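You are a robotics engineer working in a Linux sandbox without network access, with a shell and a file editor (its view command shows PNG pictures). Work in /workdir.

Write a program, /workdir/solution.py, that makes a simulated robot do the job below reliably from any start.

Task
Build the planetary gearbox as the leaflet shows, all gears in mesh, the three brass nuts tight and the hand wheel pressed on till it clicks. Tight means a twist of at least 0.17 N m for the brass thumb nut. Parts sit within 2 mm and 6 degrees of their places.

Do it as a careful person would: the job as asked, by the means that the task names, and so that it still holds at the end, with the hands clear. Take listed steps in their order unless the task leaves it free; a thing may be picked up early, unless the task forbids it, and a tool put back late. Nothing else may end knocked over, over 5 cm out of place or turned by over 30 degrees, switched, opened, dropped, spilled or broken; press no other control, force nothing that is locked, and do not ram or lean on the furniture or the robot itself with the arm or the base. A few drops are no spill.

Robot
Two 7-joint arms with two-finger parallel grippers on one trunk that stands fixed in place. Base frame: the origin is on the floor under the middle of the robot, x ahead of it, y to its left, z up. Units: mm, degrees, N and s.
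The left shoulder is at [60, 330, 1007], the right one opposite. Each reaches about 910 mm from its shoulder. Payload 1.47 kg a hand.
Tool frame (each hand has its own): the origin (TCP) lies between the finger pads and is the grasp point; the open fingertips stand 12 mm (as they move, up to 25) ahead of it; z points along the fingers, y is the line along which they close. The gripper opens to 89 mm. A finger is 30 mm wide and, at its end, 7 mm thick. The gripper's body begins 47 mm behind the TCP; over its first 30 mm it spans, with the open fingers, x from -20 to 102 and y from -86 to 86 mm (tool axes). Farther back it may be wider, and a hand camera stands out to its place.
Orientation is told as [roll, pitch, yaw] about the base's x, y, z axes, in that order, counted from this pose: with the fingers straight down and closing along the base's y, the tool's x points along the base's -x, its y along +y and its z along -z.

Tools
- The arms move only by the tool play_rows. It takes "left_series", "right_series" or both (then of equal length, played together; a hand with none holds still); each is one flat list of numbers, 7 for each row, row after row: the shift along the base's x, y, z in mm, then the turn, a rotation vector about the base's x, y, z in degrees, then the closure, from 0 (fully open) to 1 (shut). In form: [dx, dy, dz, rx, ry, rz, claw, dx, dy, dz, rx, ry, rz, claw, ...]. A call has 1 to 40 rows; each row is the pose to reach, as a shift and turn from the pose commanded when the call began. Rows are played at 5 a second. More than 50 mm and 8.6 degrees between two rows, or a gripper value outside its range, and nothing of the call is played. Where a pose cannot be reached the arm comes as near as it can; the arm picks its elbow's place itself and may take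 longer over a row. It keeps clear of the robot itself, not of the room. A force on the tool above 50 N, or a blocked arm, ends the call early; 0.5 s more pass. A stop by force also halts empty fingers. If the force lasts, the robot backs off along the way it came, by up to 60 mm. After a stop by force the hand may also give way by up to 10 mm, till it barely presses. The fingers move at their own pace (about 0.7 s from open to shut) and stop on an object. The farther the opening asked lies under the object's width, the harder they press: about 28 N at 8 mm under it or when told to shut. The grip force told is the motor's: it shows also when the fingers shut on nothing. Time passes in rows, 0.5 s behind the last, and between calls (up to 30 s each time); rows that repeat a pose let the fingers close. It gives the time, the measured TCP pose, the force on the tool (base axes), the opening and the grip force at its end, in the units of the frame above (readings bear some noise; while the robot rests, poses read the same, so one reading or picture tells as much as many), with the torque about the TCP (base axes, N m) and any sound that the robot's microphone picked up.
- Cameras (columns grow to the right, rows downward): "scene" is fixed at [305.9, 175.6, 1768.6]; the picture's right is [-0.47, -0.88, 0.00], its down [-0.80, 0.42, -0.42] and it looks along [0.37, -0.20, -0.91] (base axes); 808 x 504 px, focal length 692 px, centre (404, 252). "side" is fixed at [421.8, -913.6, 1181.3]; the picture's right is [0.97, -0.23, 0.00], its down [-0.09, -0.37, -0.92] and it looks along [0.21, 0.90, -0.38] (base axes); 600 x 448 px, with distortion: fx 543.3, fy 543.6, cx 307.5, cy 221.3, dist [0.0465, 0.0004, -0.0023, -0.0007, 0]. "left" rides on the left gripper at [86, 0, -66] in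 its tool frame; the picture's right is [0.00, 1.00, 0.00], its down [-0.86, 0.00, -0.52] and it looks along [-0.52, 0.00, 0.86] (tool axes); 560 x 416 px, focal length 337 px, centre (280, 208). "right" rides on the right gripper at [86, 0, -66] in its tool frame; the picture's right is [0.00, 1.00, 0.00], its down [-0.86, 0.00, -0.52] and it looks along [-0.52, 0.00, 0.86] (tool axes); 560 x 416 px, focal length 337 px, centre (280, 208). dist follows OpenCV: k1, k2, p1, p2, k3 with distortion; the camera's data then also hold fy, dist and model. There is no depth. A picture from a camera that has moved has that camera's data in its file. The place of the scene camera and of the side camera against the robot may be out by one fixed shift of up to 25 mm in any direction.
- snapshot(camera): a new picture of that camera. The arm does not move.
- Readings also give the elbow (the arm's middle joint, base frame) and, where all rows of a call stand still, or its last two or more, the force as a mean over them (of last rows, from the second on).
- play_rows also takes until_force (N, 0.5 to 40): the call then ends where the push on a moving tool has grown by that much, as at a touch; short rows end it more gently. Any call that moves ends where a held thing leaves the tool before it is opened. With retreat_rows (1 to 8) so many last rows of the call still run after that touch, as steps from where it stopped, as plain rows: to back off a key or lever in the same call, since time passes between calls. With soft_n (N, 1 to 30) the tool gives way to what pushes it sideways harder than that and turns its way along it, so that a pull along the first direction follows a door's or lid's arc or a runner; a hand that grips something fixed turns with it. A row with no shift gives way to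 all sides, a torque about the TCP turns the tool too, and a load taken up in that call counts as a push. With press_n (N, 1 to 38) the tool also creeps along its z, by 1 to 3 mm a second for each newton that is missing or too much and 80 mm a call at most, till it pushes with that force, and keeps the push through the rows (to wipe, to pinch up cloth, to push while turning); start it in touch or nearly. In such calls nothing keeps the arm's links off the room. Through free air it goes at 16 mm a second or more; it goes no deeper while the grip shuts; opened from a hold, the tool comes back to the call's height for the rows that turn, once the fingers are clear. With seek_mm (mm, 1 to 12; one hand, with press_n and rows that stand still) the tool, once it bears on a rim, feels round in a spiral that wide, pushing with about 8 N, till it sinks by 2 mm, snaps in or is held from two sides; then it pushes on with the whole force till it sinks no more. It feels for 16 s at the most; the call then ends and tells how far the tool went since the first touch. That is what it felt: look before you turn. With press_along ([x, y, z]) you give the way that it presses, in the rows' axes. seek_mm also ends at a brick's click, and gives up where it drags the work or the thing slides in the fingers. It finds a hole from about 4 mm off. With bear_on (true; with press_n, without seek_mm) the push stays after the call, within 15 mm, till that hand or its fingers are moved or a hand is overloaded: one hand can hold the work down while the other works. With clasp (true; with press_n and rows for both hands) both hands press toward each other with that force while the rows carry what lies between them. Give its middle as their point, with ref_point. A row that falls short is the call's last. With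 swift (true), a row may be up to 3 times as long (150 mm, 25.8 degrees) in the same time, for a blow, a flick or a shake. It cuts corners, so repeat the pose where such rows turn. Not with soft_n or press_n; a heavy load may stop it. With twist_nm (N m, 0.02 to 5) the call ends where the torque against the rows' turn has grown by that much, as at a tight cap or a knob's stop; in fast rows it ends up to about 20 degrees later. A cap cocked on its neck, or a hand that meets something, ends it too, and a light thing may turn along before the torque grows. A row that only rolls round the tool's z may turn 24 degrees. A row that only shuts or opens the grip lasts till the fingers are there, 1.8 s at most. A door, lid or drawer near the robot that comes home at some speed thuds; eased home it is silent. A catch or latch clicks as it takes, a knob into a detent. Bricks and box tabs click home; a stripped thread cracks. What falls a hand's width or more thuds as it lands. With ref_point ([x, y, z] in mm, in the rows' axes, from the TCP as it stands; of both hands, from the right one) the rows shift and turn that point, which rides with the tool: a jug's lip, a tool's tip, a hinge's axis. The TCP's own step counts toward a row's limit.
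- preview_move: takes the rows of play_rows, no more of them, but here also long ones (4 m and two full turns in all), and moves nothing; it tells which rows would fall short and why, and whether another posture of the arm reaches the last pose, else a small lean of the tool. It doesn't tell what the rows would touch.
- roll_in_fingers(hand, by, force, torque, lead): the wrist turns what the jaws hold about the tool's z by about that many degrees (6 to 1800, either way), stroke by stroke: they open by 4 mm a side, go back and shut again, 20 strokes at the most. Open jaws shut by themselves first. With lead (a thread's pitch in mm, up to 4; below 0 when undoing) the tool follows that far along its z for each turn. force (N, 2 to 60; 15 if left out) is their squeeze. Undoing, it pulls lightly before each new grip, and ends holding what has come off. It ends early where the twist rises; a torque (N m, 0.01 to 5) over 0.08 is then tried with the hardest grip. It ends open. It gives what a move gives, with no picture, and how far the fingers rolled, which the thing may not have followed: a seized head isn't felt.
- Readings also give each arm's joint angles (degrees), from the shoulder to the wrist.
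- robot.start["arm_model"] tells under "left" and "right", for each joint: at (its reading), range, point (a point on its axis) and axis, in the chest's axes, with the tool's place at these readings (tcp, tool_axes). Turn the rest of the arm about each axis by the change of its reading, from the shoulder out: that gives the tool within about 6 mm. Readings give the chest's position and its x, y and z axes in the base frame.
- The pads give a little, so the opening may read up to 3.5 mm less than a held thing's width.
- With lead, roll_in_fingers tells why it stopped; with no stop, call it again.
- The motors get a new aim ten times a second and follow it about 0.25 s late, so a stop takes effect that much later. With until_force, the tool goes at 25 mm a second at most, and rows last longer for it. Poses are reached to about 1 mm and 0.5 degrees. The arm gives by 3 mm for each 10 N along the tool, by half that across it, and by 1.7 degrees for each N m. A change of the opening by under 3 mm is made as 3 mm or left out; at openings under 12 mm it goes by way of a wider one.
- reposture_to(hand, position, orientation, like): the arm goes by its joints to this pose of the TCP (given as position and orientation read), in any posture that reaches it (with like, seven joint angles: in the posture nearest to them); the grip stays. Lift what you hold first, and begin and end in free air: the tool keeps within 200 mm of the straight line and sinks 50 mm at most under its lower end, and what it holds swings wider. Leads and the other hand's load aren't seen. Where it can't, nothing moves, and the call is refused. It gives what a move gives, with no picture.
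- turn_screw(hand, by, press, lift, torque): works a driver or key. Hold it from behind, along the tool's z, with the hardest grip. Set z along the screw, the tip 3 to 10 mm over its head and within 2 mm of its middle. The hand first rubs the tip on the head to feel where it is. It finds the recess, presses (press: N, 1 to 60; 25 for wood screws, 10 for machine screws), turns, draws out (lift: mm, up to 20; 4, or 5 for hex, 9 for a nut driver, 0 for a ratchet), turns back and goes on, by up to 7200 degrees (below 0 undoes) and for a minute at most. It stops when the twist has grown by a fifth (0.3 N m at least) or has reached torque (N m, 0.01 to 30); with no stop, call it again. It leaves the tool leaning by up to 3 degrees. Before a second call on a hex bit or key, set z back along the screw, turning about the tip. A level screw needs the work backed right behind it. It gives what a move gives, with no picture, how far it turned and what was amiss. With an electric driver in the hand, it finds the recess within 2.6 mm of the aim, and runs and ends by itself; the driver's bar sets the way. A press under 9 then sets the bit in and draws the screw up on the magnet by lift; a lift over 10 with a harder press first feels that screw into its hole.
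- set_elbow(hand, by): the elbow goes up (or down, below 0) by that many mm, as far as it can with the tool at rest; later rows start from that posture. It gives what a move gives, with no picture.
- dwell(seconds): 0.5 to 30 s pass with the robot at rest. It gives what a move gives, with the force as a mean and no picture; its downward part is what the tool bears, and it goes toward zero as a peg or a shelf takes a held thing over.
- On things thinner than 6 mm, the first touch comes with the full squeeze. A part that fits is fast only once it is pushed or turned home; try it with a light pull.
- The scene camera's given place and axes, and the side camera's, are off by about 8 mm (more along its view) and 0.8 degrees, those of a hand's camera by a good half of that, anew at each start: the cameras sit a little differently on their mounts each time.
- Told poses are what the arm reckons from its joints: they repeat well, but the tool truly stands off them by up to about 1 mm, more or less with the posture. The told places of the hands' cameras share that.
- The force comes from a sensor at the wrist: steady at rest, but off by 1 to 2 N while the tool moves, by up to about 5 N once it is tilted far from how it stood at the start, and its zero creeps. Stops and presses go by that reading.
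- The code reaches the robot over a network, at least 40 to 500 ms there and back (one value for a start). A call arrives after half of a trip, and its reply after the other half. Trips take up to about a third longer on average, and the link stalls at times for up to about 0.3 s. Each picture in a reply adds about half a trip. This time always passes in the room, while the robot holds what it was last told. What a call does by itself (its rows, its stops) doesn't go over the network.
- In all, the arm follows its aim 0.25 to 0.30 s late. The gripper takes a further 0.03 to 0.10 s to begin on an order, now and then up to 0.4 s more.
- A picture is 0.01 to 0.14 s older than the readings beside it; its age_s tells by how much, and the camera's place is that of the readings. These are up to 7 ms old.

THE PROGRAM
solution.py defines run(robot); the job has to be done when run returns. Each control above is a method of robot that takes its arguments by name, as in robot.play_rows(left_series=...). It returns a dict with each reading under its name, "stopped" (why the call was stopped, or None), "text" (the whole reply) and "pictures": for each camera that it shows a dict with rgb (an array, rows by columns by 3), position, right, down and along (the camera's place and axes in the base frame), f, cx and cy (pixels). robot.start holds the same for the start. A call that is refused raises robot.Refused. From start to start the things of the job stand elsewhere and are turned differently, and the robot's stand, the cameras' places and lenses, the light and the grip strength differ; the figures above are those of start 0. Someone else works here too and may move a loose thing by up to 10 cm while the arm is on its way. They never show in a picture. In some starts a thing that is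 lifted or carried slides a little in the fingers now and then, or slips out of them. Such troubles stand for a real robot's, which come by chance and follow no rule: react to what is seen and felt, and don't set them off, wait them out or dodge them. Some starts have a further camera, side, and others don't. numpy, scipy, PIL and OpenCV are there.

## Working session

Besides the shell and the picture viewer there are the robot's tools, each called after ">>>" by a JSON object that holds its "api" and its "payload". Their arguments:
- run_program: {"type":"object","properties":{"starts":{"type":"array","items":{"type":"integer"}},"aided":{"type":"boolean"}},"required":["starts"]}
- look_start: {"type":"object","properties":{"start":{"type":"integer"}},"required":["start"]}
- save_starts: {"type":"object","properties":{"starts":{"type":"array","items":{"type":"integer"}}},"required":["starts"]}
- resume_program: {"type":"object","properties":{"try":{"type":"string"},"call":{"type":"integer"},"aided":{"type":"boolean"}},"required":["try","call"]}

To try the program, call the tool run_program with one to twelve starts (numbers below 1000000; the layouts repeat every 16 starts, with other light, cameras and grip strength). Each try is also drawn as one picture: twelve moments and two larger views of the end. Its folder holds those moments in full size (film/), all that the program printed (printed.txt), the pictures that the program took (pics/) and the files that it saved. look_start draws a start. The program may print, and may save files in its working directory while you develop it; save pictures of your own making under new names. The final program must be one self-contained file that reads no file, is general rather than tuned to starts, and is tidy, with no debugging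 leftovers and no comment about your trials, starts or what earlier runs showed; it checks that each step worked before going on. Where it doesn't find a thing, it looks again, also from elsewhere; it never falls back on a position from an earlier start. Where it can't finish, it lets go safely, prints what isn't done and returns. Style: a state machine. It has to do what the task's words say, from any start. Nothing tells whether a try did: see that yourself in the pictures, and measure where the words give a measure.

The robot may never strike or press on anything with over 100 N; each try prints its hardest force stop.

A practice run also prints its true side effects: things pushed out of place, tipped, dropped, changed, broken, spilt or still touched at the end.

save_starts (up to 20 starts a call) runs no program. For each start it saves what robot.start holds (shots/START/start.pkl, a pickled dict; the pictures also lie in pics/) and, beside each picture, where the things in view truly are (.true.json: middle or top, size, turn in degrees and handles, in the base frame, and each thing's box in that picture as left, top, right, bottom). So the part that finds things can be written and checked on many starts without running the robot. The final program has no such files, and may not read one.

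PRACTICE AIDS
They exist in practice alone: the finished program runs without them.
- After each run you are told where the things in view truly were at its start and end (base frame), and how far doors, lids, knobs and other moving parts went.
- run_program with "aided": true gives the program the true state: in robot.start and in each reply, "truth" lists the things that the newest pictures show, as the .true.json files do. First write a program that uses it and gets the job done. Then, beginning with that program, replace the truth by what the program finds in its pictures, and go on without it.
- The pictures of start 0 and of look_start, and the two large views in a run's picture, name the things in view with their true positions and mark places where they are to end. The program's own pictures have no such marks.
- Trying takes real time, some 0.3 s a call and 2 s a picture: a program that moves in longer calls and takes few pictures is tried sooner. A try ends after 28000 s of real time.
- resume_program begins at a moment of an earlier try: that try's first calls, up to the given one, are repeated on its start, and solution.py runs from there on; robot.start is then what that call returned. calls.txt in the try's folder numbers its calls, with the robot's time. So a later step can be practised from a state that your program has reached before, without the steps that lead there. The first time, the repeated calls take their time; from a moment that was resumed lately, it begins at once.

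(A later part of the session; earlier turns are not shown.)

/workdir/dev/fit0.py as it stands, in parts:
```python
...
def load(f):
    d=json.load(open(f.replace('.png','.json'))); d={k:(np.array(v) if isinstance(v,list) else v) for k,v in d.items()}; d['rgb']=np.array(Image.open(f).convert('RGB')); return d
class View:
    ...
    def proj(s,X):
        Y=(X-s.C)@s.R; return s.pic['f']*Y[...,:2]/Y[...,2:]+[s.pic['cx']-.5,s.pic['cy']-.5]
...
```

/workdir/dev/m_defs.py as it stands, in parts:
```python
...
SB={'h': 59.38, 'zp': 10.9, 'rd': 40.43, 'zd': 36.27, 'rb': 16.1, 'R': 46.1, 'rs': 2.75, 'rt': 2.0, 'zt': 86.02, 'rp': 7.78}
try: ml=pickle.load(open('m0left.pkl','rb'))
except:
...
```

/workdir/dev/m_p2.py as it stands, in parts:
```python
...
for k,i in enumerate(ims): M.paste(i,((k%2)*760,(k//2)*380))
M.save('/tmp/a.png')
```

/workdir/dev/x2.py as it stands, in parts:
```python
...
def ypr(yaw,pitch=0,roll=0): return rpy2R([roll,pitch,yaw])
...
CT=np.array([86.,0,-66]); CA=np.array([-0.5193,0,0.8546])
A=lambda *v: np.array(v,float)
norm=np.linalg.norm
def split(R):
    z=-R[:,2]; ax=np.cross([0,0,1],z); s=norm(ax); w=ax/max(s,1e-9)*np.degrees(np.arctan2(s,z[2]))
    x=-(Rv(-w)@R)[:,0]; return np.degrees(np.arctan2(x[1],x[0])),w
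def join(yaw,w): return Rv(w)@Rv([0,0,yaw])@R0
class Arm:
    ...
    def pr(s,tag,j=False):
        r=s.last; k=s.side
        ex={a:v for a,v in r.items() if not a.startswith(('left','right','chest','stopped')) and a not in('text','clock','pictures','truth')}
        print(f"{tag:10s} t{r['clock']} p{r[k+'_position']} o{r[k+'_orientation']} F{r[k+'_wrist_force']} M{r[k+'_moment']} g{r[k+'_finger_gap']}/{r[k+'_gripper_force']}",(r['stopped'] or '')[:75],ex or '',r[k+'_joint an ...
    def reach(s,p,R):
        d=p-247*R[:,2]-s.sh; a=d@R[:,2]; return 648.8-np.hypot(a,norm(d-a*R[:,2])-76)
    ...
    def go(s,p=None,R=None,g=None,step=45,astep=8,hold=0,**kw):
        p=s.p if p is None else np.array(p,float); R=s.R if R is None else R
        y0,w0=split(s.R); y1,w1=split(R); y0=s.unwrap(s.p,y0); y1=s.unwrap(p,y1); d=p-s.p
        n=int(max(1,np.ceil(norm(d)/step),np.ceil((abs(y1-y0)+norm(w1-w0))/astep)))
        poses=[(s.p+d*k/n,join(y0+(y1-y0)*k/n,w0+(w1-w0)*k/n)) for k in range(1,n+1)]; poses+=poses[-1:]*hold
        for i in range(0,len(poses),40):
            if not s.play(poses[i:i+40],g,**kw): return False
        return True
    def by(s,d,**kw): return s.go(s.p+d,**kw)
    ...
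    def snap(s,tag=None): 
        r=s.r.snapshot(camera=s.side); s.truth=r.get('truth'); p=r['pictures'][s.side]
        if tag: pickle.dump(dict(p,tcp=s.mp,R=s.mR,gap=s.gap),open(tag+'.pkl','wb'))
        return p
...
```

>>> {"api": "run_program", "payload": {"starts": [0], "aided": true}}

```text
start 0: the program ran to its end; ended at 171 s after 97 calls; force stops 0; side effects: none; picture: runs/007_start0/film.png
truly, at the start (base frame, mm): gearbox base middle [715.0, -70.0, 796.0], turned -90.0 degrees; large bearing middle [638.0, -250.0, 758.0], turned -5.0 degrees; output carrier middle [812.0, -235.0, 771.0], turned -98.0 degrees; middle carrier middle [775.0, -430.0, 754.0], turned -84.0 degrees; planet gear middle [553.0, 82.0, 759.0], turned -173.0 degrees; planet gear middle [663.0, 179.0, 759.0], turned 100.0 degrees; planet gear middle [530.0, 135.0, 745.0], turned 161.0 degrees; planet gear middle [623.0, 272.0, 745.0], turned -153.0 degrees; planet gear middle [581.0, 228.0, 759.0], turned 10.0 degrees; planet gear middle [604.0, 80.0, 759.0], turned -5.0 degrees; ring gear middle [762.0, 293.0, 756.0], turned -24.0 degrees; ring gear middle [750.0, 130.0, 763.0], turned -1.0 degrees; input sun gear middle [602.0, -23.0, 778.0], turned 128.0 degrees; gearbox cover middle [785.0, -328.0, 761.0], turned -90.0 degrees; small bearing middle [748.0, -192.0, 757.0], turned -41.0 degrees; shaft spacer middle [658.0, -204.0, 759.0], turned -68.0 degrees
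truly, at the end (base frame, mm): gearbox base middle [715.0, -70.0, 796.0], turned -90.0 degrees; large bearing middle [638.0, -250.0, 758.0], turned -5.0 degrees; output carrier middle [812.0, -235.0, 771.0], turned -98.0 degrees; middle carrier middle [777.0, -430.0, 754.0], turned -85.0 degrees; planet gear middle [553.0, 82.0, 759.0], turned -173.0 degrees; planet gear middle [663.0, 179.0, 759.0], turned 100.0 degrees; planet gear middle [530.0, 135.0, 745.0], turned 161.0 degrees; planet gear middle [623.0, 272.0, 745.0], turned -153.0 degrees; planet gear middle [581.0, 228.0, 759.0], turned 10.0 degrees; planet gear middle [604.0, 80.0, 759.0], turned -5.0 degrees; ring gear middle [762.0, 293.0, 756.0], turned -24.0 degrees; ring gear middle [750.0, 130.0, 763.0], turned -1.0 degrees; input sun gear middle [602.0, -23.0, 778.0], turned 128.0 degrees; gearbox cover middle [785.0, -328.0, 761.0], turned -90.0 degrees; small bearing middle [748.0, -192.0, 757.0], turned -41.0 degrees; shaft spacer middle [658.0, -204.0, 759.0], turned -68.0 degrees
L          t14.3 p[520.2, 8.4, 1014.1] o[-0.2, -58.5, -89.8] F[0.0, -0.1, -0.7] M[-0.1, 0.02, -0.06] g88.8/0.1   [11.4, 5.8, 6.9, 117.8, 69.9, 58.8, 67.2]
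down       t53.5 p[602.2, -425.2, 775.7] o[0.0, 0.1, 179.9] F[0.2, -0.3, 1.1] M[0.03, -0.03, -0.02] g58.0/0.0   
wheel      t55.1 p[602.2, -425.3, 774.6] o[0.0, 0.1, 179.9] F[-0.1, 0.0, 0.3] M[0.01, -0.02, 0.0] g46.0/22.1   
shown      t69.6 p[520.6, -50.2, 1000.7] o[-45.1, 0.3, 179.9] F[-0.6, -0.1, -2.3] M[0.33, -0.05, -0.03] g46.0/27.4   [49.2, 4.0, -33.2, 117.4, 55.7, 58.7, -14.2]
down       t92.2 p[530.1, -106.2, 770.9] o[-0.1, 0.0, 179.9] F[-0.5, -0.1, 0.4] M[0.02, -0.09, 0.0] g36.0/0.0   
nut        t94.6 p[530.1, -106.1, 771.2] o[-0.1, 0.0, 179.9] F[-0.5, 0.3, 0.3] M[-0.04, -0.08, 0.0] g23.6/27.4   
shown      t108.2 p[519.6, -50.2, 999.6] o[-45.1, -0.1, -179.8] F[-0.3, -0.1, -2.4] M[0.35, -0.01, -0.02] g23.6/27.9   [49.3, 4.2, -33.4, 117.3, 55.7, 59.2, -14.2]
down       t129.9 p[770.5, -428.0, 777.2] o[-0.1, 14.8, 170.1] F[-1.0, -0.4, 0.3] M[0.04, -0.13, 0.05] g69.6/0.0 stopped in row 8 (right hand): the force on the tool changed by as much as   
mid        t131.5 p[771.2, -428.1, 780.2] o[-0.2, 15.3, 170.1] F[-0.1, 0.6, 3.8] M[0.08, -0.14, 0.03] g56.8/22.4   
shown      t147.9 p[520.4, -50.2, 1000.2] o[-44.8, 0.1, 179.8] F[-0.5, 0.5, -2.2] M[0.26, -0.04, -0.02] g56.4/21.9   [50.1, 4.0, -34.0, 117.4, 55.5, 58.6, -13.8]
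```

```bash
cd /workdir/dev; cat > m_grip.py <<'E'
from fit0 import *
import pickle
ml=pickle.load(open('m0left.pkl','rb'))
def ortho(name,axis,half=(100,),zr=(-130,50),sc=3,off=0):
    d=pickle.load(open(f'/workdir/runs/007_start0/{name}.pkl','rb')); v=View(d,ml)
    u=np.arange(-half[0],half[0],1/sc); z=np.arange(zr[0],zr[1],1/sc); U,Z=np.meshgrid(u,z)
    P=np.zeros(U.shape+(3,)); P[...,axis]=U; P[...,2]=Z; o=1-axis; P[...,o]=off*np.sign(((v.C-d['tcp'])@d['R'])[o])
    uv=v.proj(P@d['R'].T+d['tcp']).astype(np.float32); im=cv2.remap(d['rgb'],uv[...,0],uv[...,1],cv2.INTER_CUBIC); im=(255*(im/255.)**0.5).astype(np.uint8)
    for a in range(-half[0],half[0],20):
        for b in range(zr[0]+10,zr[1],20): cv2.circle(im,(int((a+half[0])*sc),int((b-zr[0])*sc)),2,(255,0,0) if a==0 or b==0 else (255,255,0),-1)
    cv2.putText(im,name,(3,14),0,0.5,(255,0,255),1); return im
r1=np.hstack([ortho('g90_89',1,(100,),sc=2.6,off=12),ortho('g90_58',1,(100,),sc=2.6,off=12),ortho('g90_25',1,(100,),sc=2.6,off=12)])
r2=np.hstack([ortho('g180_25',0,(140,),sc=2.6,off=0),ortho('g180_0',0,(80,),sc=2.6,off=7),ortho('g90_0',1,(80,),sc=2.6,off=12)])
Image.fromarray(np.vstack([r1,r2[:,:r1.shape[1]]])).save('/tmp/a.png')
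E
python3 m_grip.py; cd ..; python3 - <<'E'
import pickle,numpy as np,cv2
from PIL import Image
T=[]
for n in 'wheel_a wheel_b nut_a nut_b mid_a mid_b'.split():
    d=pickle.load(open(f'runs/007_start0/{n}.pkl','rb')); Rc=np.array([d['right'],d['down'],d['along']]).T; y=(d['tcp']+d['R'][:,2]*22-d['position'])@Rc; u=337.2*y[:2]/y[2]+[280,208]
    M=np.array([[2,0,130-2*u[0]],[0,2,130-2*u[1]]]); im=cv2.warpAffine(d['rgb'],M,(260,260),flags=cv2.INTER_CUBIC)[::-1,::-1]; T.append((255*(im/255.)**0.6).astype(np.uint8))
T2=[]
for n in 'wheel_own nut_own mid_own'.split():
    d=pickle.load(open(f'runs/007_start0/{n}.pkl','rb')); T2.append((255*(d['rgb'][156:,20:540][::-1,::-1]/255.)**0.7).astype(np.uint8))
Image.fromarray(np.vstack([np.hstack(T),np.hstack(T2)])).save('/tmp/b.png')
E
```

```text
(no output)
```

View /tmp/a.png

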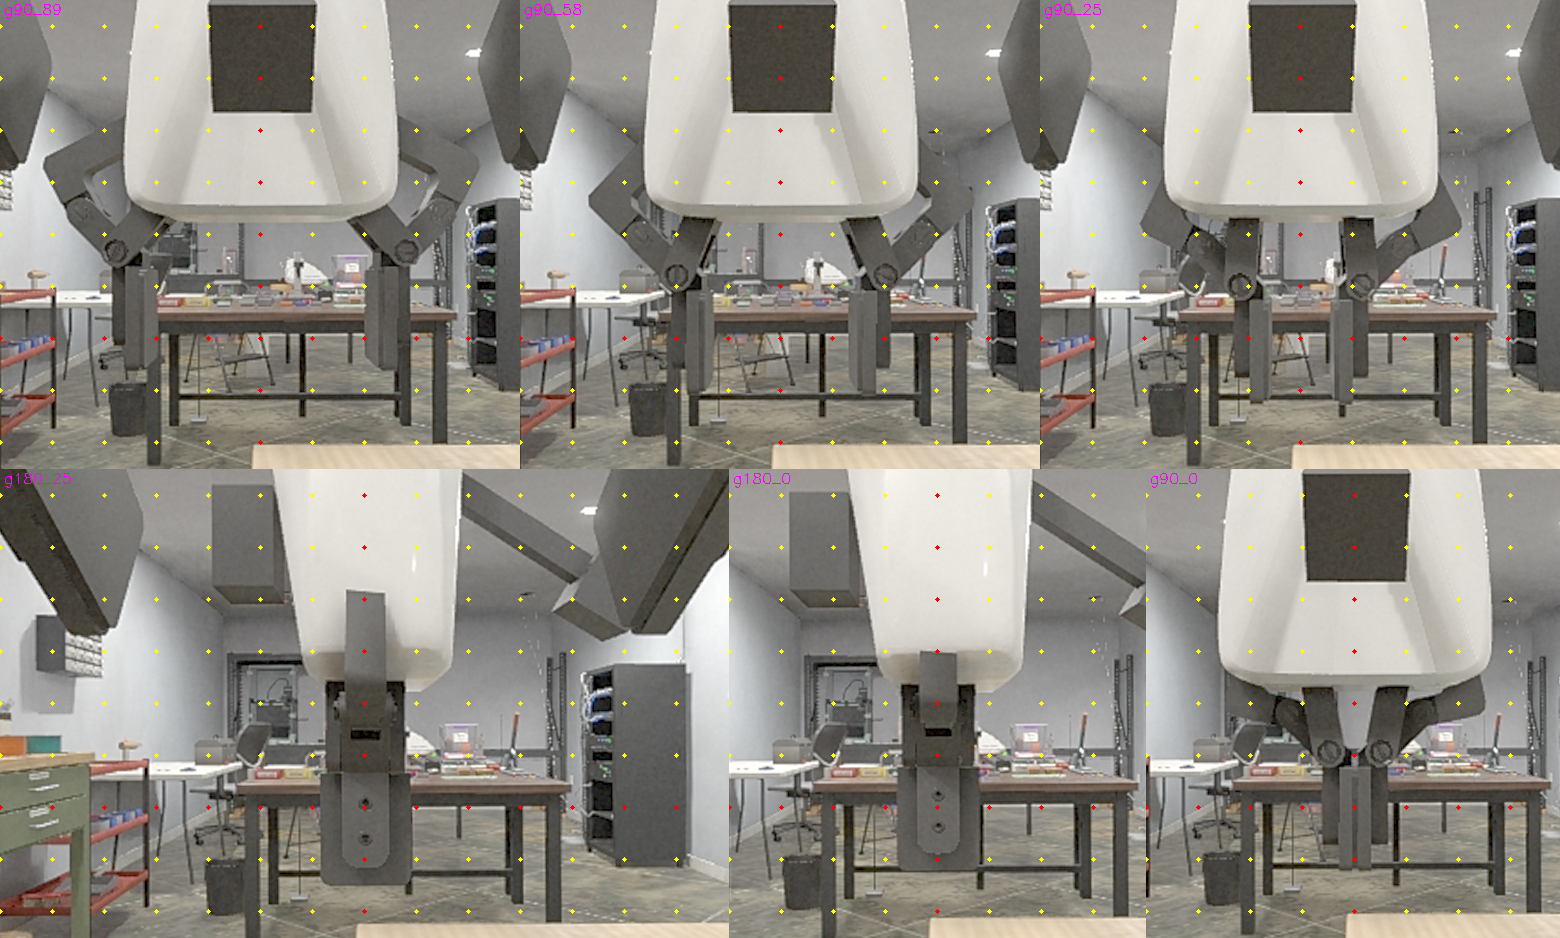

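View /tmp/b.png

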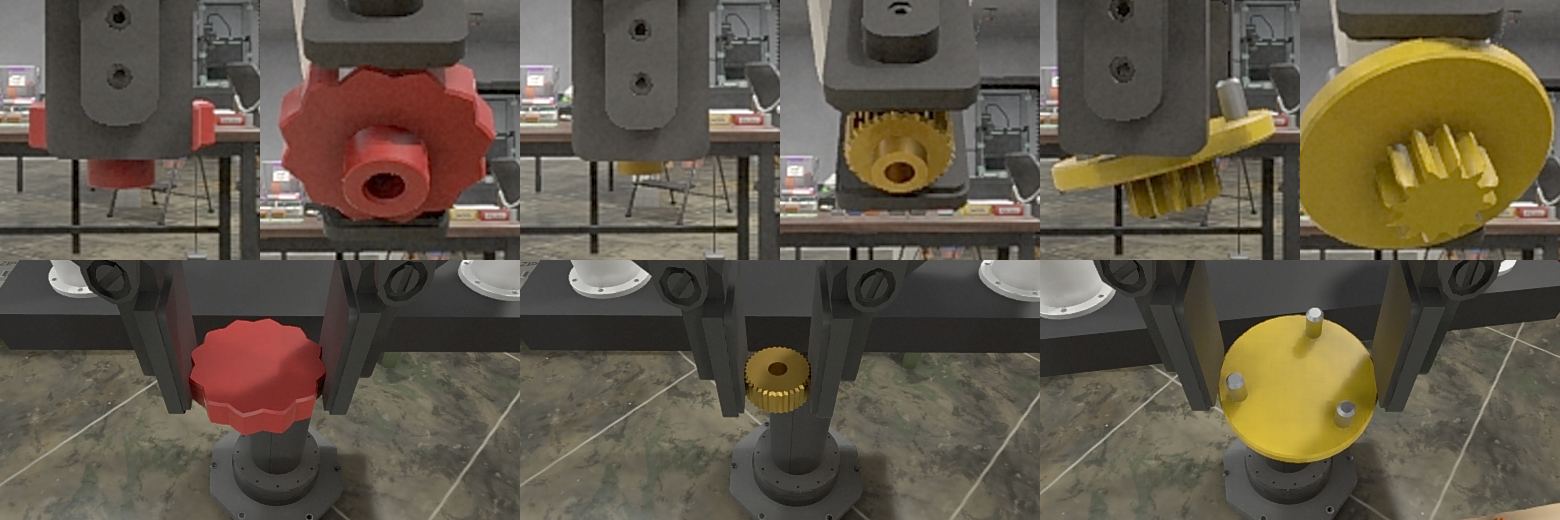

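```bash
cd /workdir
cat dev/x2.py > solution.py; cat >> solution.py <<'E'
def run(robot):
    T=robot.start['truth']; pickle.dump(robot.start,open('start.pkl','wb'))
    b=np.array([t['centre'] for t in T if t['name']=='gearbox base'][0])
    R=Arm(robot,'right'); L=Arm(robot,'left')
    park=lambda a: a.go([340,430*a.sg,1050],ypr(60*a.sg),g=0)
    park(L)
    for a in (R,L):
        for k,(dx,dy,far) in enumerate(((-250,290,0),(-250,70,0),(-30,110,1),(-30,310,1))):
            p=A(b[0]+dx,b[1]+dy*a.sg,990); az=np.degrees(np.arctan2(*(p-a.sh)[1::-1]))
            Rr=ypr(180,31) if far else ypr(a.sg*max(0,a.sg*az+28))
            if far: p[0]-=20
            a.go(p,Rr,g=0); a.snap(f'{a.side}_s{k}'); a.pr('s',1)
        tgt=A(b[0],b[1],789); d=(tgt-a.sh)*[1,1,0]; az=np.degrees(np.arctan2(d[1],d[0])); ax=np.cross(d/norm(d),[0,0,1])
        for k,(psi,l0) in enumerate(((180,20),(280,0),(190,0),(110,0),(40,0))):
            for lean in range(l0,50,2):
                Rr=join(az+psi*a.sg,ax*lean); p=tgt-215*(Rr@CA)-Rr@CT
                if a.reach(p,Rr)>12: break
            a.go(p,Rr); a.snap(f'{a.side}_c{k}'); a.pr(f'c{lean}',1)
        a.by([-100,60*a.sg,80]); park(a)
    pickle.dump(robot.snapshot(camera='scene')['pictures']['scene'],open('scene.pkl','wb'))
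E
```

```text
(no output)
```

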